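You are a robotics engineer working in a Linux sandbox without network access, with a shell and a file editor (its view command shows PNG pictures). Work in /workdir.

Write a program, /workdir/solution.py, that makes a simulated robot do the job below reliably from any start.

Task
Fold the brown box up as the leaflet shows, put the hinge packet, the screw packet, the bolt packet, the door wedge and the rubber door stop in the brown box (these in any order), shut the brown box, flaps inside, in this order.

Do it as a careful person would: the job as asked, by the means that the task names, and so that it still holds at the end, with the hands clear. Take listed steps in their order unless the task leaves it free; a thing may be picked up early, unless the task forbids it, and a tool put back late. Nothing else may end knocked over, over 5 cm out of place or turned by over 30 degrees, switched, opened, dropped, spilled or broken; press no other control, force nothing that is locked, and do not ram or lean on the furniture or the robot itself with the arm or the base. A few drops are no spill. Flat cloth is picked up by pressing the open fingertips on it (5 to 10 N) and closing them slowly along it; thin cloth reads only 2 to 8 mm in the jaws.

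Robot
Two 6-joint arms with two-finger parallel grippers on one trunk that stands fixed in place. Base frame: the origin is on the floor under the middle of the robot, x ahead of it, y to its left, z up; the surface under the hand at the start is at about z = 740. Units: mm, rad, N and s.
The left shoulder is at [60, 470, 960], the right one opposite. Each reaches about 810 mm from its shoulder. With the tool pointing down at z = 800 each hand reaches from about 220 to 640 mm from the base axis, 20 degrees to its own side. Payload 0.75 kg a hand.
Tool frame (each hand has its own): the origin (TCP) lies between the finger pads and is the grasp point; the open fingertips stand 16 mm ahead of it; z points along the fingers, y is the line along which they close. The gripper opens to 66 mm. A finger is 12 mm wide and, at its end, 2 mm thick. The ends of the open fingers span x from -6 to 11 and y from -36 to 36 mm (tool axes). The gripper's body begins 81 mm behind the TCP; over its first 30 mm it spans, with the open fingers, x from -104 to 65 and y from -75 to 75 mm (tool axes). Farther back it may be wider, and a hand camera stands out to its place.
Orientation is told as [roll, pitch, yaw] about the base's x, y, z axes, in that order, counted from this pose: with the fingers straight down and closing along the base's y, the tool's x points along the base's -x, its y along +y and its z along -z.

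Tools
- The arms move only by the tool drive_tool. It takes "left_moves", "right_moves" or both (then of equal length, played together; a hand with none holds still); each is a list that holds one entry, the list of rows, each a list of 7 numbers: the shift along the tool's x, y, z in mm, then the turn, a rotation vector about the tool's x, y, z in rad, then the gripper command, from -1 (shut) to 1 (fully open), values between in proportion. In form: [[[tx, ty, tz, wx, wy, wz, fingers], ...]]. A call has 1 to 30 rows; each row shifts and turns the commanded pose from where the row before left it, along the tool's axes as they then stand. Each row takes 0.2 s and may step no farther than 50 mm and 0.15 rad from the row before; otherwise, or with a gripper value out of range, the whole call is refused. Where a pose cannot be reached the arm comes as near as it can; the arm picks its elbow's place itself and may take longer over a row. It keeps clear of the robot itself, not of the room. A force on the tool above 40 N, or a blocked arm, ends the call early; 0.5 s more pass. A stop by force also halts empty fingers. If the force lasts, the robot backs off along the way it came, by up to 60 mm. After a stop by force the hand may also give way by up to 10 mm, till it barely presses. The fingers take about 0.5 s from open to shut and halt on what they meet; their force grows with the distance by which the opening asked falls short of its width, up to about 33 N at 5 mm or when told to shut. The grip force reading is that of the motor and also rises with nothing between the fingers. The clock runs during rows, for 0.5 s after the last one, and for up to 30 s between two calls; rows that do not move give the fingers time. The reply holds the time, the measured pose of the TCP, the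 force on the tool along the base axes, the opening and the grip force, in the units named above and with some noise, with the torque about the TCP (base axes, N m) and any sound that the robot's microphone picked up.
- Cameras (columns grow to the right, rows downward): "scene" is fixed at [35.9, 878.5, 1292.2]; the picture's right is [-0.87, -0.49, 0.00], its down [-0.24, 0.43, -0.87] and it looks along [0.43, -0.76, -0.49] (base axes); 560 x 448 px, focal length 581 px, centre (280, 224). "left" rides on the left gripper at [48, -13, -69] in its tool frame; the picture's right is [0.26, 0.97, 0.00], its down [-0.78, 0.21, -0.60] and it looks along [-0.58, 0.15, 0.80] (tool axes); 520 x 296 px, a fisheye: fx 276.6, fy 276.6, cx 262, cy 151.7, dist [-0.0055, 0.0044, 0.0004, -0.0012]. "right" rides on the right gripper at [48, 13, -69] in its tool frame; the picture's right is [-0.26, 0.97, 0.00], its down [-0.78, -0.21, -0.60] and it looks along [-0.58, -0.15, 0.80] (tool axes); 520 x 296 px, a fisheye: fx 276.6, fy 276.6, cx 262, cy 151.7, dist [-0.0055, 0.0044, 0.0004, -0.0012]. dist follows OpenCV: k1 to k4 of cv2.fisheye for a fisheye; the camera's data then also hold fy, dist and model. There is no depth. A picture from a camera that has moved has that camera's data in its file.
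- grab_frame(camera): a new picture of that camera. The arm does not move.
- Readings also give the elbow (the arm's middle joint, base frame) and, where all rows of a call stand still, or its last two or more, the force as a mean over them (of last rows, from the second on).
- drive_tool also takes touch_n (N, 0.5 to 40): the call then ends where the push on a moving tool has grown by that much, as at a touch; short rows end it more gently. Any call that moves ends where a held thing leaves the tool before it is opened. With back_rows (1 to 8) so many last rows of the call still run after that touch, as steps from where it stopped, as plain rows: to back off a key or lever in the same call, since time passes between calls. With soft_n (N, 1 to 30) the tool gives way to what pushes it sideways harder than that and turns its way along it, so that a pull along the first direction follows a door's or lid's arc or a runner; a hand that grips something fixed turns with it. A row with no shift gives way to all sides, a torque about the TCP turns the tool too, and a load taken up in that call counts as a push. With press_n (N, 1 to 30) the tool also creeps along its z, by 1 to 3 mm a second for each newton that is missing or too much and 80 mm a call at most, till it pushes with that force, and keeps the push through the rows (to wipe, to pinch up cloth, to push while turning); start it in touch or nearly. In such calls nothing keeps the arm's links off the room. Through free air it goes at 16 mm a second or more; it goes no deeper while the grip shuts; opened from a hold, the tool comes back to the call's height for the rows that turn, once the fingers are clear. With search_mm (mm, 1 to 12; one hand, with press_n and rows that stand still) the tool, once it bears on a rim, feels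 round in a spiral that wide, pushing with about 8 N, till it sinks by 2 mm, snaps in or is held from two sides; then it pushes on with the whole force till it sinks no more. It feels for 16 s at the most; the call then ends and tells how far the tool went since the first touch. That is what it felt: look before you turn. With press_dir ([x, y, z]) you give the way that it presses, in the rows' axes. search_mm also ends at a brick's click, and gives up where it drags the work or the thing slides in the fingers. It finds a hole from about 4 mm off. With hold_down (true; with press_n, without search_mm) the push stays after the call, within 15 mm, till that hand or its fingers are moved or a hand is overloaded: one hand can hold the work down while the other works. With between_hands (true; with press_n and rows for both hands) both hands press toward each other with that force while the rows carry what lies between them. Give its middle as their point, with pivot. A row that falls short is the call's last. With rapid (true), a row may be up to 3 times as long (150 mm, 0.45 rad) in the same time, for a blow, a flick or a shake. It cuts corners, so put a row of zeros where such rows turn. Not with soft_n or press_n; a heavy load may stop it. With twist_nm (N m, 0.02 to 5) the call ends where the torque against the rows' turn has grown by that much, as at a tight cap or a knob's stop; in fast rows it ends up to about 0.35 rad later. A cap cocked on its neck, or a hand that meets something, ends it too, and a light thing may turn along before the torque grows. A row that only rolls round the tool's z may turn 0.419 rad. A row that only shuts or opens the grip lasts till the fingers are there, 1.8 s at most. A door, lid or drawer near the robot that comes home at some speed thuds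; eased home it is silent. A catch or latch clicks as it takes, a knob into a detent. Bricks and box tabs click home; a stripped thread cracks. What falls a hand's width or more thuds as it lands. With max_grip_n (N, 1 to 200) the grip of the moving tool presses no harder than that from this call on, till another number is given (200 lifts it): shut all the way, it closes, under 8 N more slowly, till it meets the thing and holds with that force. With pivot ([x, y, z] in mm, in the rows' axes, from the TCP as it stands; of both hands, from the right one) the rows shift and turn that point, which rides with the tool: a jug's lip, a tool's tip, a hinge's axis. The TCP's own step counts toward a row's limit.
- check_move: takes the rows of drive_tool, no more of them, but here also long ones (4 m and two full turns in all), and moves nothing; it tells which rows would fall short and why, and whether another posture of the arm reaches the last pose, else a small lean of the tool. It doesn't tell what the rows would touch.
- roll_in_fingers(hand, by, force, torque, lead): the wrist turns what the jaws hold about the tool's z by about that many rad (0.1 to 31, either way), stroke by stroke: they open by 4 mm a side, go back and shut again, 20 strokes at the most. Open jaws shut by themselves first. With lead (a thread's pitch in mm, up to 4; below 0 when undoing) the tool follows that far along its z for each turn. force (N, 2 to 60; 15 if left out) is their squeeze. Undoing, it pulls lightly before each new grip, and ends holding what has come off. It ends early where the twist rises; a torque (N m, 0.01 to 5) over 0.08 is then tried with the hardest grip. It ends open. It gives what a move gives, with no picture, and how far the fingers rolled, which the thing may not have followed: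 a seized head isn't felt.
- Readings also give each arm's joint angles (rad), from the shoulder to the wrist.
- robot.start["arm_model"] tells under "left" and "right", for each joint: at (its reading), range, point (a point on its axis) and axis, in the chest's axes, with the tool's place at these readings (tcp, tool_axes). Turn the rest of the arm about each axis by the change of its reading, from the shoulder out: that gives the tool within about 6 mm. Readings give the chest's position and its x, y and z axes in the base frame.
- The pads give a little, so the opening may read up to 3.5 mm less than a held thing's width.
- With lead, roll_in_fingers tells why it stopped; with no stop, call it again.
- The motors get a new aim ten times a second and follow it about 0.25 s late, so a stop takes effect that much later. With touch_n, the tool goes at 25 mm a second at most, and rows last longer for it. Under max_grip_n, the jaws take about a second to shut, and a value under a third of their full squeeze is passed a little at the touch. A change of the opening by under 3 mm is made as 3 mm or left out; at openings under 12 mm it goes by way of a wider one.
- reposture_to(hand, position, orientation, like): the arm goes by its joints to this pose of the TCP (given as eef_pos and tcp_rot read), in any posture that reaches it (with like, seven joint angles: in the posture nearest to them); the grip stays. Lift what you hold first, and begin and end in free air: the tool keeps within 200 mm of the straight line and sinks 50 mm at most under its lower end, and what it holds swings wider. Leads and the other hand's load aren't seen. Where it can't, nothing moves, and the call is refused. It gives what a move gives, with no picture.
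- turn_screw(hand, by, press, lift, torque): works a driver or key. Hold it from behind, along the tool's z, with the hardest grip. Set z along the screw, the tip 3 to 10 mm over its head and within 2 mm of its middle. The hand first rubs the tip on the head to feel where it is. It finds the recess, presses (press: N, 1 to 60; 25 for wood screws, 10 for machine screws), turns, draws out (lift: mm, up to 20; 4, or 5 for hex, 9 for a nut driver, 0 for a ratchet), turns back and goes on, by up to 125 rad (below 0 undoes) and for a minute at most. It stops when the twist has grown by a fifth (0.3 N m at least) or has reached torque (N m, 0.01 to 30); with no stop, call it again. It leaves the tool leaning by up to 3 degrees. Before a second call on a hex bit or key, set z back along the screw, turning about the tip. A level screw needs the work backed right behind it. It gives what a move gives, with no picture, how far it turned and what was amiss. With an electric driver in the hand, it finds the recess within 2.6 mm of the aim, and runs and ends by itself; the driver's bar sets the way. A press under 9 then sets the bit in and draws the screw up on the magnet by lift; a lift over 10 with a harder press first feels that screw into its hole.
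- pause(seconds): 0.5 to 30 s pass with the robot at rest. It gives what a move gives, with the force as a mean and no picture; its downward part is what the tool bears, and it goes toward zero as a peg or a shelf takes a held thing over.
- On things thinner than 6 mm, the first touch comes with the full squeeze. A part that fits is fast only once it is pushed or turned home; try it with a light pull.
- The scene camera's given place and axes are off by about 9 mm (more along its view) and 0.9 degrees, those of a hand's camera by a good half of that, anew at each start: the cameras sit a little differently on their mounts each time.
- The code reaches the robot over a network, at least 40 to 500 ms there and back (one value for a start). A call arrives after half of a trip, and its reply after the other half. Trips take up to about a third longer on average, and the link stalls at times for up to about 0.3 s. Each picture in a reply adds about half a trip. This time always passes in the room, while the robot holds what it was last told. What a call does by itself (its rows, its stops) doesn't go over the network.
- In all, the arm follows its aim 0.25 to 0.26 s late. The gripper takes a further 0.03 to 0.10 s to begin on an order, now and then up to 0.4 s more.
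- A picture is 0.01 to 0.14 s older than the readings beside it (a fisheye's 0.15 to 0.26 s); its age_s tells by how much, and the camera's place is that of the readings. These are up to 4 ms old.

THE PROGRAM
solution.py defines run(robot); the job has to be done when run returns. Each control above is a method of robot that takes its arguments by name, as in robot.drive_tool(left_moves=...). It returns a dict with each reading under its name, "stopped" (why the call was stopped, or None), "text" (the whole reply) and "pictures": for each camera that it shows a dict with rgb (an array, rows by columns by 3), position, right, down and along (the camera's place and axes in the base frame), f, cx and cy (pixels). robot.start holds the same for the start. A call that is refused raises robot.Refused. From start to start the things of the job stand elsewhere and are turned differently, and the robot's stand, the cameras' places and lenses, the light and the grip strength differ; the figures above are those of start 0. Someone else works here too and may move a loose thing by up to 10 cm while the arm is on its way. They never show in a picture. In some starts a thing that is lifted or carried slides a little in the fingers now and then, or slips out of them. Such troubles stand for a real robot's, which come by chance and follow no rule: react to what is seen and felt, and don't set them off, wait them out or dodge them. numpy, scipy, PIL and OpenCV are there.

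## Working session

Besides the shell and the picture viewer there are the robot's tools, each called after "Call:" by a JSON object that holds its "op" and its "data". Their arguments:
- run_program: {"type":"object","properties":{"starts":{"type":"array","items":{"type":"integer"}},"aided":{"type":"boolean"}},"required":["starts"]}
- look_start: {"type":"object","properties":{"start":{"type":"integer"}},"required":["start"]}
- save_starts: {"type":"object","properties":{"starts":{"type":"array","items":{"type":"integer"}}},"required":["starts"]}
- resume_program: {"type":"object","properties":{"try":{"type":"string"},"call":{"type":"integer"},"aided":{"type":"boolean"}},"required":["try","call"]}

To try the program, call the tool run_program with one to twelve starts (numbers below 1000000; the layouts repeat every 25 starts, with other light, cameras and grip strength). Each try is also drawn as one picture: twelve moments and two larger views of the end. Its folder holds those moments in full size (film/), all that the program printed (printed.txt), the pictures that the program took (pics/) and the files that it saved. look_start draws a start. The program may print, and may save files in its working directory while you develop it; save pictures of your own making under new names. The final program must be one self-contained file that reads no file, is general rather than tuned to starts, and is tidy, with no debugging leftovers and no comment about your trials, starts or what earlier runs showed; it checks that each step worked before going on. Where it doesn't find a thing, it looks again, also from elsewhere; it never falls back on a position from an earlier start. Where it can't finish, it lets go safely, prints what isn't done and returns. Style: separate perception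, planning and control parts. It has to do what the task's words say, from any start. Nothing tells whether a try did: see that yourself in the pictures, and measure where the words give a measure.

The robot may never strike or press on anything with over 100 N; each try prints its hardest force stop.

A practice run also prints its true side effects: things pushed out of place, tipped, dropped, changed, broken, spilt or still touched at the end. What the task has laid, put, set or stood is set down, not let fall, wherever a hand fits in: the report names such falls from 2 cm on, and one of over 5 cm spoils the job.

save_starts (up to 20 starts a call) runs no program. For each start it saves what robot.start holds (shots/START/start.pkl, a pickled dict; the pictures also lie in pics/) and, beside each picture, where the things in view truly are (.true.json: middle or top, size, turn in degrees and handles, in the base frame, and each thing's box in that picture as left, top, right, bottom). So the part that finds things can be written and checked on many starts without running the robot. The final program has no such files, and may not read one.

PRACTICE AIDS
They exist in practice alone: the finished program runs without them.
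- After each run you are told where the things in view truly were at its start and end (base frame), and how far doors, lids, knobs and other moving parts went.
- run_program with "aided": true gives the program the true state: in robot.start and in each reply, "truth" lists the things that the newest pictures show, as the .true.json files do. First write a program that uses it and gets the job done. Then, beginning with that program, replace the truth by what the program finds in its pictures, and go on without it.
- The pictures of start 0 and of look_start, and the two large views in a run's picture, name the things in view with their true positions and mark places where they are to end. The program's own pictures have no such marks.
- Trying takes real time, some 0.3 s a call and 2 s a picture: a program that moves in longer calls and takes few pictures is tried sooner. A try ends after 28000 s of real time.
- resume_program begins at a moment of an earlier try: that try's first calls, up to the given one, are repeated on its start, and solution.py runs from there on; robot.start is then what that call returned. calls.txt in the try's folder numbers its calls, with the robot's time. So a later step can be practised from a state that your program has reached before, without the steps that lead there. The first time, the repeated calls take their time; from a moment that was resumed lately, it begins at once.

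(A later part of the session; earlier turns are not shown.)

```bash
cd /workdir && cat src/d_vision.py
```

```text
# ======================================================================================
# Perception
# ======================================================================================

def stated_camera(picture):
    u, _, v = np.linalg.svd(np.column_stack([picture[axis] for axis in ('right', 'down', 'along')]))
    return Pose(vec(*picture['position']), u @ v)


def sample(image, pixels):
    return map_coordinates(image, [pixels[..., 1], pixels[..., 0]], order=1, mode='nearest')


def ramp(value, low, high):
    return np.clip((value - low) / (high - low), 0, 1)


class View:
    """One picture of a hand camera and where it was taken from."""

    def __init__(self, picture, arm, opening=OPEN):
        self.arm, self.lens, self.opening = arm, picture, opening
        self.joints = arm.inverse(stated_camera(picture).then(arm.mount.inverse()))
        self.camera = arm.true_camera(self.joints)
        self.clear = self._beside_fingers(picture['rgb'].shape[:2], opening)
        rgb = picture['rgb'].astype(np.float32)
        red, blue = rgb[..., 0], rgb[..., 2]
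        overexposed = ramp(red - max(240, np.percentile(red, 98)), -11, -3)
        red += overexposed * np.maximum(0, np.minimum(1.4 * blue - red, 1.2 * (red - blue)))
        self.rgb = cv2.GaussianBlur(rgb, (0, 0), 0.7)
        self.grey = self.rgb.mean(2)
        warmth = self.rgb[..., 0] - self.rgb[..., 2]
        level = np.median(self.grey[warmth >= np.percentile(warmth, 92)])
        self.brightness = self.grey / level
        self.warmth = warmth / level
        self.chroma = warmth / (self.grey + 0.35 * level)
        self.light = np.log(self.brightness + 0.05)

    def tool_pixels(self, points):
        return self.project(self.arm.mount.nudged(self.arm.errors[10:]).inward(points))

    def _beside_fingers(self, shape, opening):
        """1 where the picture is not hidden by the hand's own fingers, else 0."""
        back = np.linspace(0, 78, 7)[:, None]
        outline = np.vstack([(vec(8.2, 0, 16) + back * vec(0.255, 0.3, -1))[::-1],
                             vec(-2, 0, 16) + back * vec(-0.18, 0, -1), vec(0, 30, -75)]) + Y * opening / 2
        hidden = np.zeros(shape, np.uint8)
        for sign in (1, -1):
            cv2.fillPoly(hidden, [np.int32(self.tool_pixels(outline * [1, sign, 1]))], 1)
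        return np.pad(1.0 - cv2.dilate(hidden, np.ones((13, 13)))[4:-4, 4:-4], 4)

    def hide(self, tool, opening):
        """Leave out what lies behind the other hand, whose tool has this pose."""
        def layer(z, x0, x1, y):
            return [(x, side, z) for x in np.linspace(x0, x1, 4) for side in (y, -y)]

        fingers = layer(16, -8, 13, opening / 2 + 4) + layer(-81, -22, 32, opening / 2 + 34)
        for part in (fingers, layer(-60, -125, 105, 60) + layer(-81, -30, 30, 85) + layer(-230, -60, 60, 50)):
            points = self.camera.inward(tool.outward(part))
            points = points[points[:, 2] > 0]
            if len(points) > 2:
                cv2.fillConvexPoly(self.clear, cv2.convexHull(np.int32(self.project(points))), 0)

    def project(self, points):
        """Pixels of points given in the camera's frame."""
        radius = np.hypot(points[..., 0], points[..., 1]) + 1e-9
        angle = np.arctan2(radius, points[..., 2])
        bent = angle * np.polyval([*self.lens['dist'][::-1], 1], angle ** 2)
        return points[..., :2] * (self.lens['f'] * bent / radius)[..., None] + (self.lens['cx'], self.lens['cy'])

    def pixels(self, points):
        return self.project(self.camera.inward(points))

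    def on_plane(self, pixels, height):
        """Where the rays of these pixels meet a level plane."""
        flat = (np.asarray(pixels, float) - (self.lens['cx'], self.lens['cy'])) / self.lens['f']
        bent = np.linalg.norm(flat, axis=-1, keepdims=True) + 1e-9
        angle = bent / np.polyval([*self.lens['dist'][::-1], 1], bent ** 2)
        rays = np.concatenate([flat / bent * np.sin(angle), np.cos(angle)], -1) @ self.camera.axes.T
        return self.camera.origin + rays * (height - self.camera.origin[2]) / np.minimum(rays[..., 2:], -1e-3)


class Edges:
    """The edges of the box that a view should show: outlines, edges between two faces, and creases."""

    OUTLINE, BETWEEN, CREASE = range(3)

    def __init__(self, view, box, panels=NAMES, in_picture=True):
        self.view, shape = view, Shape(box.angles)
        eye = box.pose.inward(view.camera.origin)
        chosen = np.flatnonzero(np.isin(EDGE_PANEL, [NAMES.index(name) for name in panels]))
        if in_picture:
            chosen = chosen[sample(view.clear, view.pixels(box.pose.outward(shape.edge_points(chosen)))) > 0.5]
        points, own = shape.edge_points(chosen), EDGE_PANEL[chosen]
        depth = np.linalg.norm(points - eye, axis=1)
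        across = np.cross(shape.edge_tangents(chosen), points - eye)
        across *= (depth / view.lens['f'] / (np.linalg.norm(across, axis=1) + 1e-9))[:, None]
        far_a, near_a, near_b, far_b = (shape.trace(eye, points + across * px) for px in (-3, -0.4, 0.4, 3))
        seen = (np.minimum(near_a[1], near_b[1]) > depth - 3) & ((near_a[0] == own) | (near_b[0] == own))
        card = np.array([hit[0] >= 0 for hit in (far_a, near_a, near_b, far_b)])
        outline = (card[0] == card[1]) & (card[2] == card[3]) & (card[1] != card[2])

        def unlike(a, b):
            with np.errstate(invalid='ignore'):
                return (np.sum(a[2] * b[2], 1) < 0.9) | ((a[0] != b[0]) & (np.abs(a[1] - b[1]) > 8))

        between = card.all(0) & unlike(near_a, near_b) & unlike(far_a, far_b)
        crease = card.all(0) & EDGE_CREASE[chosen] & ~unlike(far_a, far_b) & (far_a[2][:, 2] > 0.95) \
            & (EDGE_POINT[chosen, 2] > 0)
        keep = seen & (outline | between | crease)
        self.chosen = chosen[keep]
        self.kind = np.select([outline, between], [self.OUTLINE, self.BETWEEN], self.CREASE)[keep]
        self.points = points[keep]
        self.across = (across * np.where(card[1], 1, -1)[:, None])[keep]        # one pixel long, off the card
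        self.scale = view.lens['f'] / depth[keep]                               # pixels per mm

    def in_picture(self, box):
        """Pixels of the edge points and the unit normals there."""
        points = Shape(box.angles).edge_points(self.chosen)
        at, beside, ahead = (self.view.pixels(box.pose.outward(points + shift)) for shift in
                             (0, self.across, Shape(box.angles).edge_tangents(self.chosen)))
        normals = (ahead - at)[:, ::-1] * (1, -1)
        normals *= (np.sign(np.sum(normals * (beside - at), 1)) / (np.linalg.norm(normals, axis=1) + 1e-9))[:, None]
        return at, normals

    def strength(self, at, normals, offsets):
        """How much each place along each normal looks like its kind of edge; 1 is a clear edge."""
        view, result = self.view, np.zeros((len(at), len(offsets)))
        for kind in np.unique(self.kind):
            mine = self.kind == kind

            def read(image, shift):
                return sample(image, at[mine, None] + normals[mine, None] * (offsets + shift)[..., None])

            if kind == self.OUTLINE:
                by_colour = (read(view.warmth, -1) - read(view.warmth, 1)) / 0.12 \
                    * ramp(read(view.chroma, -2) - read(view.chroma, 2), 0.04, 0.12)
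                by_glare = (read(view.light, -1) - read(view.light, 1)) / 0.3 \
                    * ramp(read(view.rgb[..., 1], -2), 205, 225) * ramp(read(view.chroma, -2), 0.08, 0.12)
                value = np.maximum(by_colour, by_glare) * ramp(read(view.brightness, 3), 0.2, 0.3)
            elif kind == self.BETWEEN:
                value = np.abs(read(view.light, -1) - read(view.light, 1)) / 0.12 \
                    * ramp(np.minimum(read(view.chroma, -2.5), read(view.chroma, 2.5)), 0.12, 0.2)
            else:
                mm = self.scale[mine, None]
                value = (np.minimum(read(view.light, -4 * mm), read(view.light, 4 * mm))
                         - (read(view.light, -mm) + read(view.light, mm)) / 2) / 0.04
            result[mine] = value * (read(view.clear, 0) > 0.5)
        return result

    def match(self, box, window):
        """The best edge near each point: its pixel, the normal and a weight."""
        at, normals = self.in_picture(box)
        offsets = np.linspace(-window, window, 2 * int(min(window * 4, 24)) + 1)
        strength = self.strength(at, normals, offsets)
        best = (np.maximum(strength, 0) * (1 - 0.3 * (offsets / window) ** 2)).argmax(1)
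        weight = ramp(strength[np.arange(len(at)), best], 0.3, 0.9) * (np.abs(offsets[best]) < window)
        weight *= vec(1, 0.5, 0.4 * (window < 5))[self.kind]
        return at + normals * offsets[best, None], normals, weight

    def unhidden(self, box):
        """Which points have nothing dark, such as the other hand, before or behind them."""
        at, normals = self.in_picture(box)
        return np.minimum(*(sample(self.view.brightness, at + normals * px) for px in (-3, 3))) > 0.27

    def support(self, box, window=1.5):
        """For each point, how clearly the picture has an edge there (0 to 1)."""
        at, normals = self.in_picture(box)
        return ramp(self.strength(at, normals, np.linspace(-window, window, 5)).max(1), 0.3, 0.9)


Fit = namedtuple('Fit', 'box covariance support count')


def refine(view, box, hinges=(), spread=(20, 20, 2, 0.005, 0.005, 0.1), windows=(8, 5, 3, 2), panels=NAMES):
    """Fit the box's pose and some hinge angles to the edges near the given guess.

    `spread` is how far the pose may be off (shifts and turns in the box's own axes), `hinges` how far their angles.
    """
    hinges = dict(hinges)
    spread = np.r_[spread, list(hinges.values())]
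    x = np.zeros(len(spread))

    def moved(x):
        return Box(box.pose.nudged(x[:6]), {**box.angles, **{h: box.angles.get(h, 0) + d for h, d in zip(hinges, x[6:])}})

    information = np.diag(spread ** -2.0)
    for window in windows:
        edges = Edges(view, moved(x), panels)
        if len(edges.chosen) < 12:
            return Fit(box, np.diag(spread ** 2), 0.0, 0)
        found, normals, weight = edges.match(moved(x), window)

        def misses(x):
            trial = moved(x)
            return np.sum((view.pixels(trial.pose.outward(Shape(trial.angles).edge_points(edges.chosen))) - found) * normals, 1)

        miss = misses(x)
        steps = np.r_[[0.05] * 3, [2e-4] * 3, [0.05] * len(hinges)]
        slope = np.column_stack([(misses(x + step) - miss) / step.sum() for step in np.diag(steps)])
        change = np.zeros(len(x))
        for tolerance in np.geomspace(window, max(0.5, window / 6), 6):
            trust = weight / (1 + ((miss + slope @ change) / tolerance) ** 2) / max(1.0, window / 3) ** 2
            information = slope.T @ (slope * trust[:, None]) + np.diag(spread ** -2.0)
            change = -np.linalg.solve(information, slope.T @ (trust * miss) + x / spread ** 2)
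        x += change
    support = edges.support(moved(x))[(edges.kind == Edges.OUTLINE) & edges.unhidden(moved(x))]
    return Fit(moved(x), np.linalg.inv(information), support.sum() / max(1, len(support)), support.sum())


def search(view, box, shift, yaws, step, panels=NAMES, best=1):
    """Guesses from sliding and turning the box over the table till its outline lies on the card's."""
    edges = Edges(view, box, panels, in_picture=shift < 30)
    outline = np.flatnonzero(edges.kind == Edges.OUTLINE)
    outline = outline[::max(1, len(outline) // 110)]
    margin = (edges.across * edges.scale[:, None])[outline] * step * 0.7
    probes = np.stack([edges.points[outline] - margin, edges.points[outline] + margin])
    grid = np.arange(-(shift // step), shift // step + 1) * step
    shifts = np.array([(x, y, 0) for x in grid for y in grid])
    guesses = []
    for yaw in yaws:
        axes = turn(UP, yaw) @ box.pose.axes
        pixels = view.pixels((probes @ axes.T + box.pose.origin)[None] + shifts[:, None, None])
        column, row = np.moveaxis(np.clip(pixels.round().astype(int), 0, np.array(view.grey.shape[::-1]) - 1), -1, 0)
        chroma, clear = view.chroma[row, column], view.clear[row, column].min(1)
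        scores = np.sum((ramp(chroma[:, 0] - chroma[:, 1], 0.03, 0.12) - 0.35) * clear, 1)
        guesses.append((scores.max(), Box(Pose(box.pose.origin + shifts[scores.argmax()], axes), box.angles)))
    return [guess for _, guess in sorted(guesses, key=lambda pair: -pair[0])[:best]]


def find_flat_blank(view):
    """The flat blank anywhere before the robot, seen from an arm that is not calibrated yet."""
    middle = vec(0, 70, 0)
    fits = []
    for heading in range(0, 360, 20):
        axes = turn(UP, heading)
        start = Box(Pose(vec(410, 0, TABLE) - axes @ middle, axes), {})
        for guess in search(view, start, 220, (-7, 0, 7), 14):
            fits.append(refine(view, guess, spread=(30, 30, 15, 0.06, 0.06, 0.2), windows=(24, 16, 10)))
    fits = sorted(fits, key=lambda fit: -fit.count)[:4]
    fits = [refine(view, fit.box, spread=(30, 30, 15, 0.06, 0.06, 0.2), windows=(10, 6, 4, 2)) for fit in fits]
    return max(fits, key=lambda fit: fit.count * fit.support)


def likeliest(view, box, options):
    """The box with those hinge angles, out of some options, for which the picture shows most of the panels' edges."""
    def score(angles):
        trial = Box(box.pose, {**box.angles, **angles})
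        edges = Edges(view, trial, family(angles))
        if not len(edges.chosen):
            return 0
        worth = vec(1, 0.6, 0)[edges.kind] * edges.unhidden(trial)
        surprise = max(min(40, abs(angle - box.angles.get(hinge, 0))) for hinge, angle in angles.items())
        return np.sum((edges.support(trial) - 0.45) * worth) - (surprise / 25) ** 2

    return Box(box.pose, {**box.angles, **max(options, key=score)})


def between(hinge, low, high):
    return [{hinge: angle} for angle in np.arange(low, high + 1, 2.5)]


def locate_box(view, box, doubts, shift):
    """The box near where it is expected. Each of the `doubts` is a list of options for some hinge angles."""
    unsure = {hinge for options in doubts for hinge in options[0]}
    box = Box(Pose.on_table(*box.pose.origin[:2], box.pose.yaw), box.angles)
    steady = [name for name in NAMES if name not in family(unsure)]
    step = 2 + shift / 12
    yaws = np.arange(-(shift // step // 2), shift // step // 2 + 1) * step * 0.6
    fits = [refine(view, guess, windows=(2 * step + 2, 6, 4, 2), panels=steady)
            for guess in search(view, box, shift, yaws, step, steady, best=2)]
    box = max(fits, key=lambda fit: fit.count * fit.support).box
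    for options in doubts:
        box = likeliest(view, box, options)
    hinges = {name: 5.0 if name in unsure else 1.5 for name in NAMES if name in unsure or box.angles.get(name)}
    return refine(view, box, hinges, windows=(4, 3, 2))


LOOSE = (30, 30, 15, 0.06, 0.06, 0.2)


def track_flat_blank(view, pose, shift):
    """The flat blank near where it is expected, with all six degrees of freedom left to the picture."""
    guesses = search(view, Box(pose, {}), shift, np.linspace(-shift / 6, shift / 6, 5), shift / 7, best=2)
    fits = [refine(view, guess, spread=LOOSE, windows=(shift / 3 + 4, 10, 6, 4, 2, 2)) for guess in guesses]
    return max(fits, key=lambda fit: fit.count * fit.support)


class Calibration:
    """Finds the arms' misreadings from many views of the blank while it lies still."""

    SPREAD = np.r_[[0.035] * 6, 0.003, 0.005, 0.015, 0.015, [4.0] * 3, [0.008] * 3]
    PLAY = np.diag(np.r_[[0.7] * 3, [0.002] * 3] ** 2)

    def __init__(self, arms):
        self.arms, self.sightings, self.fingertips, self.blank = arms, [], [], None

    def add(self, view, fit):
        seen = view.camera.inverse().then(fit.box.pose)
        whitening = np.linalg.inv(np.linalg.cholesky(fit.covariance * 4 + self.PLAY))
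        self.sightings.append((view, seen, whitening))
        self.blank = self.blank or Pose.on_table(*fit.box.pose.origin[:2], fit.box.pose.yaw)
        self.solve()

    def add_fingertips(self, arm):
        """The fingertips' corners, as they stand out dark against what the views have had behind them."""
        views = [view for view, _, _ in self.sightings if view.arm is arm]
        background = np.percentile([view.brightness for view in views], 80, axis=0)
        for y, way in ((-34.0, (1, -1)), (32.6, (-0.3, -1))):
            corner = vec(8.2, y * arm.side, 16)
            left, top = views[0].tool_pixels(corner).astype(int) - 24
            window = background[top:top + 49, left:left + 49]
            dark = np.argwhere(window < np.percentile(window, [2, 75]).mean())[:, ::-1]
            found = dark[np.argmax(dark @ (way[0] * arm.side, way[1]))]
            if found.min() > 0 and found.max() < 48:
                self.fingertips.append((views[0], corner, found + (left, top)))
        self.solve()

    def misses(self):
        rows = []
        for view, seen, whitening in self.sightings:
            off = view.arm.true_camera(view.joints).then(seen).inverse().then(self.blank)
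            rows.append(whitening @ np.r_[off.origin, cv2.Rodrigues(off.axes)[0].ravel()])
        return np.array(rows)

    def solve(self):
        def residuals(x):
            self.blank = Pose.on_table(*x[:3])
            for arm, errors in zip(self.arms, x[3:].reshape(-1, 16)):
                arm.errors = errors * self.SPREAD
            tips = [(view.tool_pixels(corner) - pixel) / 1.2 for view, corner, pixel in self.fingertips]
            return np.concatenate([self.misses().ravel(), x[3:], *tips])

        start = np.concatenate([self.blank.origin[:2], [self.blank.yaw], *(arm.errors / self.SPREAD for arm in self.arms)])
        residuals(least_squares(residuals, start, loss='soft_l1', f_scale=2, max_nfev=8).x)


def likeness(view, name):
    """A picture that is high where the colour is that of a fitting, and the levels at which to cut it."""
    red, green, blue = np.moveaxis(np.log(view.rgb + 12), -1, 0)
    yellow = np.minimum(red, green) - blue - 2 * np.maximum(red - green, 0)
    darkness = np.percentile(green[view.clear > 0], 70) - green
    return {'hinge packet': (blue - red, (0.05, 0.2, 0.35)),
            'bolt packet': (green - np.maximum(red, blue), (0.06, 0.11, 0.17)),
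            'screw packet': (yellow, (0.2, 0.35, 0.5)),
            'door wedge': ((red - blue) * (yellow < 0.3), np.arange(0.34, 0.95, 0.06)),
            'rubber door stop': (darkness * (view.chroma < 0.2), np.arange(0.3, 1.4, 0.13))}[name]


def fit_outline(view, outline, corners, floor):
    """The pose on a level floor in which a convex thing has this outline, and the misfit in pixels."""
    ways = np.array([(cos(a), sin(a)) for a in range(0, 360, 10)])
    wanted = (outline @ ways.T).max(0)
    origin = view.on_plane((outline.min(0) + outline.max(0)) / 2, floor + corners[:, 2].max() / 2)
    origin[2], yaw = floor, 0.0
    for span, step in ((180, 10), (180, 6), (5, 0.5)):
        yaws = yaw + np.arange(-span, span, step)
        turned = np.array([corners @ turn(UP, each).T for each in yaws])
        reach, along_x, along_y = ((view.pixels(turned + origin + shift) @ ways.T).max(1) for shift in (0, X, Y))
        slope = np.stack([along_x - reach, along_y - reach, np.ones_like(reach)], -1)
        steps = np.linalg.solve(slope.mT @ slope + np.diag([1e-6, 1e-6, 12]), slope.mT @ (wanted - reach)[..., None])
        misfit = np.sqrt(np.mean((wanted - reach - (slope @ steps)[..., 0]) ** 2, 1))
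        best = misfit.argmin()
        origin, yaw = origin + np.r_[np.clip(steps[best, :2, 0], -40, 40), 0], yaws[best]
    return Pose(origin, turn(UP, yaw)), misfit[best]


def find_fitting(view, name, floor=TABLE):
    """The named fitting if the view shows all of it, else None."""
    image, levels = likeness(view, name)
    full_area = np.prod(np.ptp(STANCES[name][0].corners, axis=0)[:2])
    found = []
    for level in levels:
        mask = cv2.morphologyEx((image > level).astype(np.uint8), cv2.MORPH_CLOSE, np.ones((3, 3)))
        for contour in cv2.findContours(mask, cv2.RETR_LIST, cv2.CHAIN_APPROX_NONE)[0]:
            if len(contour) < 40 or cv2.contourArea(contour, True) > 0:
                continue
            hull = cv2.convexHull(contour)
            outline, area = hull[:, 0].astype(float), cv2.contourArea(hull)
            spot = view.on_plane(outline.mean(0), floor + 10)
            scale = view.lens['f'] / np.linalg.norm(spot - view.camera.origin)
            if scale < 0.5 or not 0.3 < area / scale ** 2 / full_area < 2.2 or sample(view.clear, outline).min() < 0.5 \
                    or cv2.contourArea(contour) < 0.8 * area * (name not in PACKETS) or not on_the_table(spot):
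                continue
            if name == 'door wedge' and is_printed(view, outline):
                continue
            for rarity, stance in enumerate(STANCES[name]):
                pose, misfit = fit_outline(view, outline, stance.corners, floor)
                found.append((misfit / (0.7 + 0.6 * scale) * (1.6 if rarity else 1), Fitting(name, stance, pose)))
    misfit, fitting = min(found, key=lambda pair: pair[0], default=(np.inf, None))
    DEBUG.append(misfit)
    return fitting if misfit < 1.2 else None


def is_printed(view, outline):
    """Whether a brown shape has white paper around it, like the drawings on the leaflet."""
    middle = outline.mean(0)
    around = sample(view.rgb[..., 2], middle + 2 * (outline - middle))
    return np.percentile(around, 65) > 0.95 * np.percentile(sample(view.rgb[..., 0], middle + 0.5 * (outline - middle)), 80)


def on_the_table(point):
    return 150 < point[0] < 800 and abs(point[1]) < 750
DEBUG=[]
```

```bash
cd /workdir && cat src/c_model.py; cat dev/h3.py; cat dev/st.py; cat dev/t1.py; cat dev/ed.py
```

```text
# The box frame has its origin on the table under the middle of the base, y toward the lid, z up.
CARD = 1.4                      # half the card's thickness; the hinges lie at this height
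SIDE_X, END_Y, EAR_Y, WALL = 106.55, 81.55, 78.2, 48.05
WING_X, LID = 102.0, 153.15
Panel = namedtuple('Panel', 'parent hinge outward outline')


def sided(kind, sign):
    return ('right ' if sign > 0 else 'left ') + kind


def _panels():
    """The flat blank: each panel's parent, hinge, direction away from the hinge and convex outline."""
    def band(y0, half0, y1, half1):
        return [(-half0, y0), (half0, y0), (half1, y1), (-half1, y1)]

    panels = {
        'base': (None, (0, 0), (0, 1), band(-END_Y, SIDE_X, END_Y, SIDE_X)),
        'front wall': ('base', (0, -END_Y), (0, -1), band(-END_Y, 108, -129.6, 108)),
        'wall top': ('front wall', (0, -129.6), (0, -1), band(-129.6, 105, -136.3, 105)),
        'inner wall': ('wall top', (0, -136.3), (0, -1), band(-136.3, 104.6, -181, 102)),
        'back wall': ('base', (0, END_Y), (0, 1), band(END_Y, 108, 129.6, 108)),
        'lid': ('back wall', (0, 129.6), (0, 1), band(129.6, WING_X, 282.7, WING_X)),
        'lid flap': ('lid', (0, 282.7), (0, 1), band(282.7, 97, 322, 86)),
    }
    for s in (1, -1):
        side = sided('side', s)
        for name, parent, hinge, outward, outline in (
                ('side', 'base', (SIDE_X, 0), (1, 0), [(SIDE_X, -EAR_Y), (154.8, -EAR_Y), (154.8, EAR_Y), (SIDE_X, EAR_Y)]),
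                ('front ear', side, (132, -EAR_Y), (0, -1),
                 [(110.6, -EAR_Y), (153.3, -EAR_Y), (153.3, -117), (143.8, -137), (110.6, -137)]),
                ('back ear', side, (132, EAR_Y), (0, 1),
                 [(110.6, EAR_Y), (153.3, EAR_Y), (153.3, 112.3), (143.2, 132.4), (110.6, 132.4)]),
                ('lid wing', 'lid', (WING_X, 206), (1, 0),
                 [(WING_X, 135.2), (112, 137.5), (122, 146), (132, 160), (142.3, 179.2), (142.3, 259.8), (WING_X, 275.2)]),
                ('tab', 'inner wall', (60, -181), (0, -1), [(43, -181), (77, -181), (77, -184.2), (43, -184.2)])):
            panels[sided(name, s)] = (parent, (s * hinge[0], hinge[1]), (s * outward[0], outward[1]),
                                      [(s * x, y) for x, y in outline])
    return {name: Panel(parent, vec(*hinge, 0), vec(*outward, 0), np.c_[outline, np.zeros(len(outline))])
            for name, (parent, hinge, outward, outline) in panels.items()}


PANELS = _panels()
NAMES = list(PANELS)


def _outline_edges(panel):
    """Each edge of a panel as (start, end, outward normal)."""
    for a, b in zip(panel.outline, np.roll(panel.outline, -1, 0)):
        normal = unit(np.cross(b - a, UP))
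        yield a, b, normal * np.sign(normal @ (a - panel.outline.mean(0)))


def _panel_planes():
    """Each panel as nine half-spaces n . p <= d; the first two are its faces."""
    planes = []
    for panel in PANELS.values():
        own = [np.r_[UP, CARD], np.r_[-UP, CARD]] + [np.r_[n, n @ a] for a, _, n in _outline_edges(panel)]
        planes.append(own + [own[-1]] * (9 - len(own)))
    return np.array(planes)


def _edge_samples(spacing=5.0):
    """Points along the edges of both faces of every panel: panel index, point, tangent, lies on a crease."""
    samples = []
    for index, panel in enumerate(PANELS.values()):
        for a, b, normal in _outline_edges(panel):
            length = np.linalg.norm(b - a) - 4
            crease = normal @ panel.outward < -0.999 and re.search('side|front wall|back wall|lid', NAMES[index])
            count = int(length / spacing) if length > spacing else 0
            for along in 2 + (np.arange(count) + 0.5) / max(count, 1) * length:
                samples += [(index, a + unit(b - a) * along + UP * z, unit(b - a), bool(crease)) for z in (CARD, -CARD)]
    return [np.array(column) for column in zip(*samples)]


PLANES = _panel_planes()
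EDGE_PANEL, EDGE_POINT, EDGE_TANGENT, EDGE_CREASE = _edge_samples()


def family(names):
    """The named panels and all that hang on them."""
    found = set(names)
    for name, panel in PANELS.items():
        if panel.parent in found:
            found.add(name)
    return found


class Shape:
    """The panels in the box frame for given hinge angles."""

    def __init__(self, angles):
        self.places = {'base': Pose(UP * CARD, np.eye(3))}
        for name, panel in list(PANELS.items())[1:]:
            self.places[name] = self.places[panel.parent]
            if angles.get(name, 0):
                fold = turn(vec(panel.outward[1], -panel.outward[0], 0), angles[name])
                self.places[name] = self.places[name].then(Pose(panel.hinge - fold @ panel.hinge, fold))
        self.origins, self.axes = (np.array(column) for column in zip(*self.places.values()))

    def edge_points(self, chosen):
        panels = EDGE_PANEL[chosen]
        return np.einsum('nij,nj->ni', self.axes[panels], EDGE_POINT[chosen]) + self.origins[panels]

    def edge_tangents(self, chosen):
        return np.einsum('nij,nj->ni', self.axes[EDGE_PANEL[chosen]], EDGE_TANGENT[chosen])

    def trace(self, eye, points):
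        """What the rays from the eye through the points meet first: panel index or -1, distance, normal.

        Cut edges that do not face upward look dark and count as nothing.
        """
        rays = (points - eye) / np.linalg.norm(points - eye, axis=1, keepdims=True)
        normals = np.einsum('kij,kpj->kpi', self.axes, PLANES[..., :3])
        room = PLANES[..., 3] + np.einsum('kpi,ki->kp', normals, self.origins - eye)
        rate = (rays @ normals.reshape(-1, 3).T).reshape(len(rays), *room.shape)
        reach = room / np.where(np.abs(rate) < 1e-9, 1e-9, rate)
        entries = np.where(rate < 0, reach, -np.inf)
        face, entry = entries.argmax(2), entries.max(2)
        normal = normals[np.arange(len(NAMES)), face]
        met = (entry > 0) & (entry < np.where(rate >= 0, reach, np.inf).min(2)) & ((face < 2) | (normal[..., 2] > 0.3))
        entry = np.where(met, entry, np.inf)
        ray, first = np.arange(len(rays)), entry.argmin(1)
        return np.where(met.any(1), first, -1), entry[ray, first], normal[ray, first]


Box = namedtuple('Box', 'pose angles')


# A stance is one way for a fitting to lie: its corners, long along x, and where along x it is best held.
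Stance = namedtuple('Stance', 'corners hold')


def _block(length, width, height):
    return Stance(np.array([(x * length / 2, y * width / 2, z * height)
                            for x in (-1, 1) for y in (-1, 1) for z in (0, 1)]), 0.0)


def _packet(length, width, height):
    return [_block(length, width, height), _block(length, height, width)]


def _wedge():
    profile = [(-42, 0), (42, 0), (42, 2.5), (-28, 20), (-42, 20)]
    return [Stance(np.array([(x, y, z) for x, z in profile for y in (-15, 15)], float), -14.0)] + [
        Stance(np.array([(x, way * (y - 10), z) for x, y in profile for z in (0, 30)], float), -33.0) for way in (1, -1)]


def _puck():
    rings = np.array([(r * cos(a), r * sin(a), z) for a in range(0, 360, 15) for r, z in ((19, 0), (19, 16), (16.5, 20))])
    return [Stance(rings, 0.0), Stance(rings[:, [0, 2, 1]] + (0, -10, 19), 0.0)]


STANCES = {'hinge packet': _packet(84, 44, 19), 'screw packet': _packet(56, 40, 20), 'bolt packet': _packet(80, 32, 19),
           'door wedge': _wedge(), 'rubber door stop': _puck()}
PACKETS = [name for name in STANCES if 'packet' in name]


class Fitting(namedtuple('Fitting', 'name stance pose')):
    """One of the things to be packed, as it lies."""

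    @property
    def corners(self):
        return self.pose.outward(self.stance.corners)

    @property
    def size(self):
        return np.ptp(self.stance.corners, axis=0)

    @property
    def is_round(self):
        return abs(self.size[0] - self.size[1]) < 1


# ---------------- dev harness
import pickle as _pk, base64 as _b64, time as _time, traceback as _tb, zlib as _zl
np.set_printoptions(precision=1,suppress=True,linewidth=200)
_S=dict(n=0,log=[],states={},T={},last=None,rows=0)
_OUT=open('out.txt','w',buffering=1); import builtins as _bi
def print(*a): _bi.print(*a,file=_OUT)
def _short(n): return ''.join(w[0] for w in n.split()).replace('lf','fl') if ' ' in n else n
def _truebox(things):
    A=[];B=[];ang={};yaw=None
    for t in things:
        n=t['name'].replace('brown box ','')
        if t['name']=='brown box': A.append((0,0));B.append(t['centre'][:2]); yaw=t['yaw']; tilt=t['tilt']
        if n in PANELS and 'now' in t: ang[n]=t['now']
    return (Pose.on_table(*B[0],yaw) if B else None),ang
class _Robot:
    def __init__(s,r): s.r=r; s.start=r.start; s.Refused=r.Refused
    def drive_tool(s,**k):
        r=s.r.drive_tool(**k); _S['n']+=1; _S['rows']+=len((k.get('left_moves') or k['right_moves'])[0]); _S['t']=r['t']
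        if r['stopped'] or r.get('heard'): print('   !',_S['n'],str(r['stopped'])[:110],r.get('heard'))
        if r.get('truth'): _S['truth']=r['truth']
        _S['log'].append(('d',_S['n'],{**{a:b for a,b in r.items() if a not in('pictures','text','truth')},'opt':{a:b for a,b in k.items() if 'moves' not in a},'st':{h.name:(tuple(h.goal),h.heading.copy(),h.bias.copy(),h.push_gain,h.arm.errors.copy()) for h in _S['job'].rig.hands if h.name+'_moves' in k}}))
        if _S.get('k') in SPY:
            T=s.r.grab_frame(camera='scene').get('truth') or []; _S['n']+=1; b=[t for t in T if t['name']=='brown box']
            _S['log'].append(('s',_S['n'],' '.join(['%.0f,%.0f,%.0f y%.0f t%.0f'%(*t['centre'],t['yaw'],t['tilt']) for t in b]+['%s%.1f'%(_short(t['name'][10:]),t['now']) for t in T if 'now' in t and t['name'][10:] in SPY[_S['k']]])))
        return r
    def grab_frame(s,**k):
        r=s.r.grab_frame(**k); _S['n']+=1; _S['truth']=r.get('truth') or []; return r
    def __getattr__(s,a):
        _S['n']+=1; return getattr(s.r,a)
_loc=locate_box
def locate_box(view,box,doubts,shift):
    t=_time.process_time(); f=_loc(view,box,doubts,shift); D=doubts; doubts={h for o in doubts for h in o[0]}; tb,ang=_truebox(_S['truth']); e=''
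    if tb: d=tb.origin[:2]-f.box.pose.origin[:2]; e='d%s %.0f'%(d.round(),wrap(tb.yaw-f.box.pose.yaw))
    A=' '.join('%s%s %.0f/%s'%('*'*(n in doubts),_short(n),f.box.angles.get(n,0),'%.0f'%ang[n] if n in ang else '?') for n in NAMES if n in doubts or (n in ang and abs(ang[n]-f.box.angles.get(n,0))>3.5))
    print(_S['n'],view.arm.name[0],'%.0f,%.0f,%.0f'%(*f.box.pose.origin[:2],f.box.pose.yaw),e,'s%.2f/%d'%(f.support,f.count),A)
    _S['log'].append(('l',_S['n'],dict(pic=view.lens,arm=view.arm.name,errors=view.arm.errors.copy(),mount=tuple(view.arm.mount),box=(tuple(box.pose),box.angles),doubts=D,w=view.opening,clear=view.clear>0,shift=shift,truth=_S['truth'],fit=(tuple(f.box.pose),f.box.angles))))
    if CHEAT and tb:
        bad={n:ang[n] for n in ang if abs(ang[n]-f.box.angles.get(n,0))>7}
        if bad: f=f._replace(box=Box(f.box.pose,{**f.box.angles,**bad}))
        if np.linalg.norm(d)>14: f=f._replace(box=Box(tb,f.box.angles))
        f=f._replace(support=1,count=99)
    return f
_ff=find_fitting
def find_fitting(view,name,floor=TABLE):
    f=_ff(view,name,floor); T={t['name']:t for t in _S['truth']}.get(name)
    if f: print(_S['n'],name[:6],'%.0f,%.0f,%.0f'%(*f.pose.origin[:2],f.pose.yaw),*((T['centre'][:2]-f.pose.origin[:2],round((T['yaw']-f.pose.yaw+90)%180-90)) if T else ()),'' if f.stance is STANCES[name][0] else 'SIDE',round(DEBUG[-1],2))
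    _S['log'].append(('f',_S['n'],dict(pic=view.lens,arm=view.arm.name,errors=view.arm.errors.copy(),mount=tuple(view.arm.mount),name=name,floor=floor,truth=_S['truth'])))
    return f
def _plain(x):
    if isinstance(x,Fitting): return ('F',x.name,[s is x.stance for s in STANCES[x.name]].index(True),tuple(x.pose))
    return x
def _dump(job):
    return _pk.dumps(dict(box=job.box and (tuple(job.box.pose),job.box.angles),near=job.near,holder=job.holder and job.holder.name,fit={k:_plain(v) for k,v in job.fittings.items()},packed={k:_plain(v) for k,v in job.packed.items()},clicks=job.rig.clicks,
      reply={k:v for k,v in job.rig.reply.items() if k not in('pictures','truth')},
      hands={h.name:(h.arm.errors,tuple(h.arm.mount),tuple(h.command),tuple(h.goal),(h.heading,h.bias,h.push_gain)) for h in job.rig.hands}))
def _load(robot,b):
    d=_pk.loads(b); robot.start={**robot.start,**d['reply']}
    class R: start={**robot.start,'pictures':{h:dict(position=[0,0,0],right=X,down=Y,along=UP) for h in('left','right')}}
    job=Job(R); job.rig.robot=robot
    job.box=Box(Pose(*d['box'][0]),d['box'][1]); job.near=d['near']; job.holder=d['holder'] and getattr(job.rig,d['holder']); job.packed={k:Fitting(k,STANCES[k][v[2]],Pose(*v[3])) for k,v in dict(d['packed']).items()}; job.rig.clicks=d['clicks']
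    job.fittings={k:Fitting(k,STANCES[k][v[2]],Pose(*v[3])) for k,v in d['fit'].items()}
    for h in job.rig.hands:
        e,m,c,g,l=d['hands'][h.name]; h.arm.errors=e; h.arm.mount=Pose(*m); h.command=Pose(*c); h.goal=Goal(*g); h.heading,h.bias,h.push_gain=l
    return job
_look=Job.look
def _look2(job,*a,**k):
    v=_look(job,*a,**k); _S['states'][1000+_S['n']]=(_S['n'],_dump(job),_S['k']); return v
Job.look=_look2
def run(robot):
    robot=_Robot(robot); t0=_time.time(); print('start',_time.strftime('%H:%M:%S'))
    if STATE: job=_load(robot,_b64.b64decode(STATE[2])); k0=STATE[0]; _S['n']=STATE[1]
    else: job=Job(robot); k0=0
    _S['job']=job; vary(job,robot)
    try:
        for k,(name,step) in list(enumerate(job.steps()))[k0:UPTO]:
            _S['k']=k; _S['states'][k]=(_S['n'],_dump(job),k); print('==',k,name,'call',_S['n'],'t',_S.get('t'),'real',round(_time.time()-t0),'cpu',round(_time.process_time()))
            if k not in SKIP: step()
        _S['states'][k+1]=(_S['n'],_dump(job),k+1)
        job.recover()
        print('== end call',_S['n'],'t',_S.get('t'),'real',round(_time.time()-t0),'cpu',round(_time.process_time()),'rows',_S['rows'])
    except Exception as e:
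        print('FAILED',_S['n'],repr(e)); print(''.join(_tb.format_tb(e.__traceback__)[-3:]) if not isinstance(e,Trouble) else '')
        for c in ('scene','left','right'): robot.grab_frame(camera=c)
    _pk.dump((_S['log'],_S['states']),open('log.pkl','wb'))
    _OUT.close()
def vary(job,robot): pass
SPY={}; LIDS=('back wall','lid','lid flap','left lid wing','right lid wing'); WALLS=('front wall','wall top','inner wall')
# helpers: rebuild a Job from a logged state
from dbg import *
def jobof(run,k):
    r=sorted(glob.glob('/workdir/runs/'+run+'*'))[0]; L,S=pickle.load(open(r+'/log.pkl','rb'))
    d=pickle.loads(S[k][1])
    class R: start={**d['reply'],'pictures':{h:dict(position=[0,0,0],right=X,down=Y,along=UP) for h in('left','right')}}
    job=Job(R); job.box=Box(Pose(*d['box'][0]),d['box'][1]); job.near=d['near']
    job.packed={k:Fitting(k,STANCES[k][v[2]],Pose(*v[3])) for k,v in dict(d['packed']).items()}
    job.fittings={k:Fitting(k,STANCES[k][v[2]],Pose(*v[3])) for k,v in d['fit'].items()}
    for h in job.rig.hands:
        e,m,c,g,l=d['hands'][h.name]; h.arm.errors=e; h.arm.mount=Pose(*m); h.command=Pose(*c); h.goal=Goal(*g)
    return job,L,S
from st import *
job,L,S=jobof('070_start30',1)
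zone=job.work_zone()
for name in PLACES:
  s=1 if name in PACKETS else -1
  for x,y in ((541,340),(440,400),(340,440)):
    f=Fitting(name,STANCES[name][0],Pose.on_table(x,y*s,90 if s>0 else 180))
    print(name,x,y,round(gap(f.corners,zone)),[int(is_possible(job.plan_packing,f,job.station((FOR_PACKING[0]+d,FOR_PACKING[1])))) for d in range(-30,37,6)])
def sub(path,a,b,n=1):
    path='/workdir/src/'+{'a':'a_head','c':'c_model','d':'d_vision','e':'e_plan','f':'f_control','h':'h_job','H':'../dev/h3'}[path]+'.py'
    s=open(path).read(); assert s.count(a)>=1,(path,a); open(path,'w').write(s.replace(a,b,n))
def cut(path,a,b,new):
    p='/workdir/src/'+{'a':'a_head','c':'c_model','d':'d_vision','e':'e_plan','f':'f_control','h':'h_job','H':'../dev/h3'}[path]+'.py'
    s=open(p).read(); i=s.index(a); j=s.index(b,i) if b else len(s); open(p,'w').write(s[:i]+new+s[j:])
```

```bash
cd /workdir && sed -n 308,336p src/h_job.py; echo; for s in 25 26 30 41; do echo == $s; tail -22 runs/070_start$s/out.txt | cut -c1-170; done; ls runs | tail -20
```

```text
        def crease():
            flap = flap_of('wall top', 0)
            self.arrange(AT_FRONT, hand, lambda box: plan_pinch(hand.arm, box.pose, flap, 0, 130))
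            self.stroke(hand, flap, max(0, folds()), 130)
            look_at_top()

        def look_at_wall():
            options = [dict(zip(hinges, (wall, total * share, total * (1 - share)))) for wall in range(0, 61, 10)
                       for total, share in ((15, 0.9), (30, 0.8), (50, 0.7), (75, 0.6), (100, 0.5), (115, 0.45))]
            self.look(hand, (0, -70, 20), doubts=[[rolled_up] + options])

        def lock():
            width = 23
            for _ in range(3):
                self.use(hand).play(rock_wall(hand.script(self.box.pose), width))
                width = hand.reading('width')
                if width > 31:
                    raise Trouble('the inner wall has jammed between the fingers')
                if width < 11:
                    break
            hand.play(leave_wall(hand.script(self.box.pose)))
            self.expect(rolled_up)
            look_at_wall()

        def roll():
            def plan(box):
                return plan_roll(hand.arm, box.pose, self.angle('front wall'), folds())


== 25
511 l 402,-9,179 d[2. 4.] 1 s0.87/72 *lid 62/64 *fl 48/52
520 l 399,-27,178 d[6. 3.] 1 s0.68/127 *bw 57/? *lid 46/? *fl 61/47
522 l 401,-27,179 d[4. 3.] 0 s0.99/80 *bw 44/? *lid 51/49 *fl 62/47
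527 l 395,6,179 d[4. 3.] 0 s0.67/85 fl 62/47
529 l 397,5,179 d[2. 4.] -0 s0.65/87 fl 61/47
531 l 395,6,179 d[4. 3.] -0 s0.68/137 fl 61/47
shutting the lid: the box is not to be seen
534 l 395,5,179 d[4. 4.] 0 s0.71/133 *bw 55/? *lid 45/? *fl 60/47
546 l 417,10,-174 d[-2. 42.] -2 s0.48/32 bw 90/72 *lid 57/58 *fl 78/47 rbe 87/116 rlw 95/89 lbe 85/111
555 l 410,38,-178 d[5. 4.] -0 s0.75/139 *bw 55/? *lid 45/? *fl 60/18
560 l 403,9,-179 d[5. 3.] 0 s0.98/111 lid 45/50 fl 60/18
572 l 413,35,-174 d[ 4. 42.] -1 s0.27/22 bw 90/68 *lid 58/59 *fl 72/17 rbe 88/113 lbe 87/109
582 l 423,37,-177 d[ 0. 55.] 2 s0.50/62 *bw 71/? *lid 48/52 *fl 62/17
584 l 421,63,-175 d[ 2. 29.] 0 s0.50/49 *bw 69/? *lid 48/52 *fl 67/17
586 l 419,89,-175 d[4. 3.] 0 s0.97/143 *bw 53/? *lid 50/52 *fl 62/17
591 l 402,8,-180 d[6. 3.] 1 s0.98/111 fl 62/17
603 l 410,31,-176 d[ 8. 43.] -2 s0.27/22 bw 90/68 *lid 58/59 *fl 69/16 rbe 89/116 lbe 88/110
613 l 424,32,-179 d[ 1. 55.] 1 s0.31/41 *bw 85/? *lid 87/52 *fl 88/17
615 l 420,61,-179 d[ 5. 26.] 1 s0.50/48 *bw 69/? *lid 47/52 *fl 66/17
617 l 421,84,-178 d[4. 3.] 0 s0.95/140 *bw 56/? *lid 48/52 *fl 62/17
FAILED 617 Trouble('shutting the lid did not succeed')

== 26
394 r 402,-15,179 d[-1. -0.] -1 s0.94/117 
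401 r 403,-13,180 d[ 0. -0.] -1 s0.93/121 *bw 20/20
408 l 398,-15,179 d[ 3. -1.] 0 s0.89/124 *bw 36/35 *lid 4/?
== 8 put the fittings in the box call 408 t 1147.4 real 2275 cpu 140
411 door w 433,-498,-154 [-0.7 -0.4] 0  0.35
packing the fittings: the door wedge is not in the fingers
418 l 398,-15,179 d[ 3. -1.] -0 s0.90/122 *bw 35/35 *lid 5/5
429 door w 470,-561,-165 [-0.7 -0.6] -1  0.46
431 door w 470,-561,-166 [-0.6 -0.7] 0  0.37
441 r 403,-21,177 d[1. 0.] -0 s0.87/104 *bw 19/34
441 door w 425,-71,178 [-0.7 -0.1] -1  0.42
449 l 384,6,179 d[3. 1.] -0 s0.76/89 
452 rubber 322,-424,102 [-1.4  4. ] 46  1.02
461 r 372,32,-166 d[ -6. 255.] -22 s0.12/11 *bw 44/28 lid 7/4
463 r 337,76,172 d[ 29. 211.] -0 s0.16/17 *bw 15/? lid 8/4
465 r 348,126,-171 d[ 18. 161.] -17 s0.11/12 *bw 45/?
packing the fittings: the box is not to be seen
468 l 360,30,-173 d[  6. 257.] -15 s0.00/0 *bw 60/28 *lid 24/4
470 l 345,57,179 d[ 21. 230.] -7 s0.05/5 *bw 15/28 *lid 0/4
472 l 342,82,172 d[ 24. 205.] 0 s0.15/6 *bw 60/28 *lid 56/4
FAILED 472 Trouble('the box is not to be seen')

== 30
start 20:33:46
== 0 find the box call 0 t None real 0 cpu 1
== 1 make room for folding call 38 t 111.8 real 348 cpu 55
41 screw  453,408,89 [ 8.5 -7.3] 0  0.51
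44 rubber 364,-445,11 [ 0.5 -2.7] 26  0.43
47 hinge  338,360,74 [ 7.7 -6.7] -1  0.52
50 door w 564,-314,133 [ 1.7 -6.6] -1  0.37
53 bolt p 695,267,-14 [ 10.7 -10.3] 0  0.56
55 bolt p 698,267,-14 [  8.  -10.5] 0  0.52
67 door w 566,-314,132 [ 0.5 -7. ] 0  0.32
78 door w 541,-322,-180 [ 0.2 -6.6] -1  0.42
moving the door wedge aside: the door wedge is not in the fingers
85 door w 580,-343,178 [ 1.2 -7.7] 0  0.44
87 door w 580,-343,179 [ 1.3 -7.5] -1  0.66
99 door w 541,-340,-180 [ 1.6 -7. ] -1  0.35
110 door w 541,-341,180 [ 1.4 -6.3] -1  0.35
121 door w 541,-340,-180 [ 1.7 -6.8] 0  0.39
FAILED 128 Trouble('moving the door wedge aside did not succeed')

== 41
365 r 400,-19,179 d[-11.   0.] -1 s0.81/87 *fl 25/27 llw 112/99
374 r 398,-20,179 d[-9.  2.] -1 s0.83/86 *fl 54/51 llw 110/99
382 r 404,-17,179 d[-14.   1.] -1 s0.76/46 *fl 68/69 llw 110/99
== 7 raise the back wall and the lid call 382 t 1030.0 real 2059 cpu 130
388 l 397,12,-180 d[-9. -4.] -0 s0.93/151 fw 83/89 ls 93/89
393 r 399,6,-180 d[-8.  2.] -0 s0.93/119 fw 84/89
399 r 400,8,-179 d[-8.  1.] 0 s0.94/91 fw 84/89 *bw 19/19 llw 103/99
406 l 399,10,-179 d[-8. -1.] -0 s0.91/117 fw 84/89 *bw 41/? *lid -2/5
== 8 put the fittings in the box call 406 t 1118.3 real 2227 cpu 141
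411 door w 583,-404,-148 [-6.6  1.8] 0  0.42
424 r 401,8,-179 d[-10.   1.] -0 s0.88/100 *bw 33/37
424 door w 431,-37,-180 [-8.9  1.5] 0  0.36
426 rubber 449,-404,0 [-6.1  2.6] -37  0.48
436 r 403,44,167 d[-62. 235.] 8 s0.13/9 *bw 40/33 lid -2/4
438 r 348,71,173 d[ -7. 208.] 2 s0.10/11 *bw 15/? lid -2/4
440 r 396,139,179 d[-55. 140.] -4 s0.03/5 *bw 41/? lid -2/4
packing the fittings: the box is not to be seen
443 l 381,32,-179 d[-40. 247.] -6 s0.00/0 *bw 60/33 *lid 24/4
445 l 358,66,-160 d[-17. 213.] -25 s0.11/8 *bw 55/33 *lid 48/4
447 l 355,98,176 d[-14. 181.] -1 s0.19/8 *bw 59/33 *lid 54/4
FAILED 447 Trouble('the box is not to be seen')

064_start2
065_start2
066_start2
067_start13
068_start13
069_start13
070_start25
070_start26
070_start27
070_start28
070_start29
070_start30
070_start32
070_start33
070_start41
070_start42
070_start43
070_start49
071_start49
072_start49
```

```bash
cd /workdir && cat dev/lj.sh; for r in 067 068 069; do echo == $r; cat runs/${r}_start13/out.txt | cut -c1-160 | tail -12; done; for d in runs/070_*; do echo $d; grep -E "\*fl" $d/out.txt | cut -c1-110 | tail -5; done | head -70
```

```text
#!/bin/bash
cd /workdir/dev; python3 lg.py "$@" | paste -sd' ' | sed 's/ \([0-9]\{3\} [rl ]\)/\n\1/g; s/  */ /g'
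== 067
start 20:10:54
== 9 exp call 527 t None real 0 cpu 3
550 l 408,5,-177 d[-5. -4.] -1 s0.79/78 *lid 64/66 *fl 56/56 rlw 101/96 lbe 86/90
593 l 418,-10,-177 d[-7.  5.] -1 s0.35/16 *bw 90/? *lid 75/87 fl 86/91
== end call 603 t 1329.1 real 195 cpu 7 rows 184
== 068
start 20:18:18
== 9 exp call 527 t None real 0 cpu 2
hinge packet [ 58. -31.  12.] 90.0 [84.0, 44.0, 19.0]
brown box inside [0.1 2.  3. ] 0.0 [186.0, 126.0]
screw packet [-53.7 -18.1  13. ] -90.0 [56.0, 40.0, 20.0]
bolt packet [  4.2 -22.2  12. ] -89.0 [80.0, 32.0, 19.0]
door wedge [-29.4  47.1  13. ] 179.0 [84.0, 30.0, 20.0]
rubber door stop [51.5 42.2 13. ] -19.0 [38.0, 38.0, 20.0]
== end call 529 t 1253.8 real 5 cpu 2 rows 2
== 069
['door wedge', 'rubber door stop', 'bolt packet', 'screw packet']
545 hinge  350,11,-87 [-5.1 18. ] -1  0.76
550 hinge  349,30,93 [-4.4 -1.3] 0  1.09
560 l 407,8,-178 d[-3. -6.] -1 s0.92/67 *bw 27/24 rlw 101/96
560 hinge  352,25,-86 [-3.2 -5.2] -2  0.54
560 door w 440,-38,1 [-5.5 -5.7] -1  0.48
560 bolt p 404,31,94 [-3.8 -7. ] -1  0.6
560 screw  465,30,-89 [-5.  -7.5] 0  0.57
== 10 exp2 call 560 t 1314.0 real 103 cpu 7
581 l 412,7,-178 d[-5. -4.] -0 s0.92/85 *lid 67/67 *fl 61/63 rlw 101/96
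608 l 412,2,-178 d[-2. -5.] -1 s0.88/101 *bw 88/? *lid 88/92 *fl 86/87 rlw 101/96
== end call 610 t 1384.0 real 279 cpu 14 rows 392
runs/070_start25
586 l 419,89,-175 d[4. 3.] 0 s0.97/143 *bw 53/? *lid 50/52 *fl 62/17
603 l 410,31,-176 d[ 8. 43.] -2 s0.27/22 bw 90/68 *lid 58/59 *fl 69/16 rbe 89/116 lbe 88/110
613 l 424,32,-179 d[ 1. 55.] 1 s0.31/41 *bw 85/? *lid 87/52 *fl 88/17
615 l 420,61,-179 d[ 5. 26.] 1 s0.50/48 *bw 69/? *lid 47/52 *fl 66/17
617 l 421,84,-178 d[4. 3.] 0 s0.95/140 *bw 56/? *lid 48/52 *fl 62/17
runs/070_start26
231 l 395,63,179 d[ 2. -0.] -0 s0.98/132 *fle 85/?
371 r 401,-17,179 d[-0. -1.] -1 s0.91/86 *fl 23/25
380 r 401,-16,179 d[2. 0.] -1 s0.92/85 *fl 56/54
387 r 401,-15,179 d[1. 1.] -1 s0.87/53 *fl 70/68
runs/070_start27
409 l 394,17,2 d[-5.  1.] 0 s0.91/108 *fl 46/49 rs 94/89 rlw 107/98
417 l 391,14,3 d[-1.  1.] -1 s0.96/69 *fl 72/72 rs 94/89 rlw 104/98
528 r 383,-7,1 d[ 3. -0.] -1 s0.80/70 *lid 67/67 *fl 56/57
537 r 381,-6,1 d[ 5. -1.] -0 s0.70/87 *bw 88/? *lid 88/94 *fl 88/86 rfe 86/90 fle 86/90
539 r 380,-6,1 d[ 6. -1.] -0 s0.82/86 *bw 86/? *lid 94/94 *fl 88/86 rfe 86/90 fle 86/90
runs/070_start28
251 l 393,60,-180 d[1. 0.] -0 s0.97/120 *fle 87/?
390 r 408,-16,-179 d[-2. -0.] -1 s0.82/92 *fl 30/28 llw 111/98
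402 r 414,-9,-180 d[-8. -1.] -0 s0.80/50 *fl 65/66 llw 111/98
525 l 389,13,-179 d[-2. -3.] -1 s0.89/76 *lid 65/66 *fl 59/50 llw 104/98
534 l 388,2,-179 d[1. 1.] 0 s0.87/106 *bw 87/? *lid 89/94 *fl 90/86 rfe 86/90
runs/070_start29
393 r 405,-20,179 d[-12.   5.] 0 s0.79/73 *fl 22/26 llw 114/99
402 r 401,-20,179 d[-7.  6.] -0 s0.82/70 *fl 53/50 llw 114/98
411 r 407,-16,179 d[-12.   5.] 0 s0.82/49 *fl 71/72 llw 113/98
525 l 390,6,-179 d[-1.  3.] 0 s0.83/64 *lid 59/63 *fl 58/56 llw 114/98
535 l 391,1,-180 d[0. 4.] -0 s0.91/111 *bw 87/? *lid 91/94 *fl 91/85
runs/070_start30
runs/070_start32
399 r 415,-12,179 d[-4.  0.] 0 s0.76/78 *fl 24/28 llw 111/97
409 r 408,-14,180 d[4. 3.] -1 s0.85/84 *fl 55/53 llw 109/97
417 r 415,-10,179 d[-2.  1.] 0 s0.78/48 *fl 70/71 llw 108/97
525 l 414,-11,179 d[5. 1.] 0 s0.85/74 *lid 66/67 *fl 59/55 llw 108/97
535 l 412,-12,178 d[7. 2.] -0 s0.86/103 *bw 89/? *lid 87/94 *fl 90/86 fle 86/90
runs/070_start33
runs/070_start41
220 l 392,66,-180 d[-7. -0.] -0 s0.98/133 *fle 85/?
365 r 400,-19,179 d[-11.   0.] -1 s0.81/87 *fl 25/27 llw 112/99
374 r 398,-20,179 d[-9.  2.] -1 s0.83/86 *fl 54/51 llw 110/99
382 r 404,-17,179 d[-14.   1.] -1 s0.76/46 *fl 68/69 llw 110/99
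runs/070_start42
382 r 408,-18,179 d[ 5. -1.] 0 s0.96/100 *fl 21/24
391 r 407,-19,179 d[7. 0.] 0 s0.96/97 *fl 51/49
399 r 409,-18,179 d[ 5. -0.] 0 s0.92/57 *fl 74/73
521 l 402,5,-180 d[3. 1.] -0 s0.86/71 *lid 67/68 *fl 60/57
530 l 398,7,180 d[6. 1.] -1 s0.85/106 *bw 86/? *lid 88/92 *fl 92/88
runs/070_start43
runs/070_start49
221 l 395,60,180 d[-2.  3.] 0 s0.97/129 *fle 84/?
```

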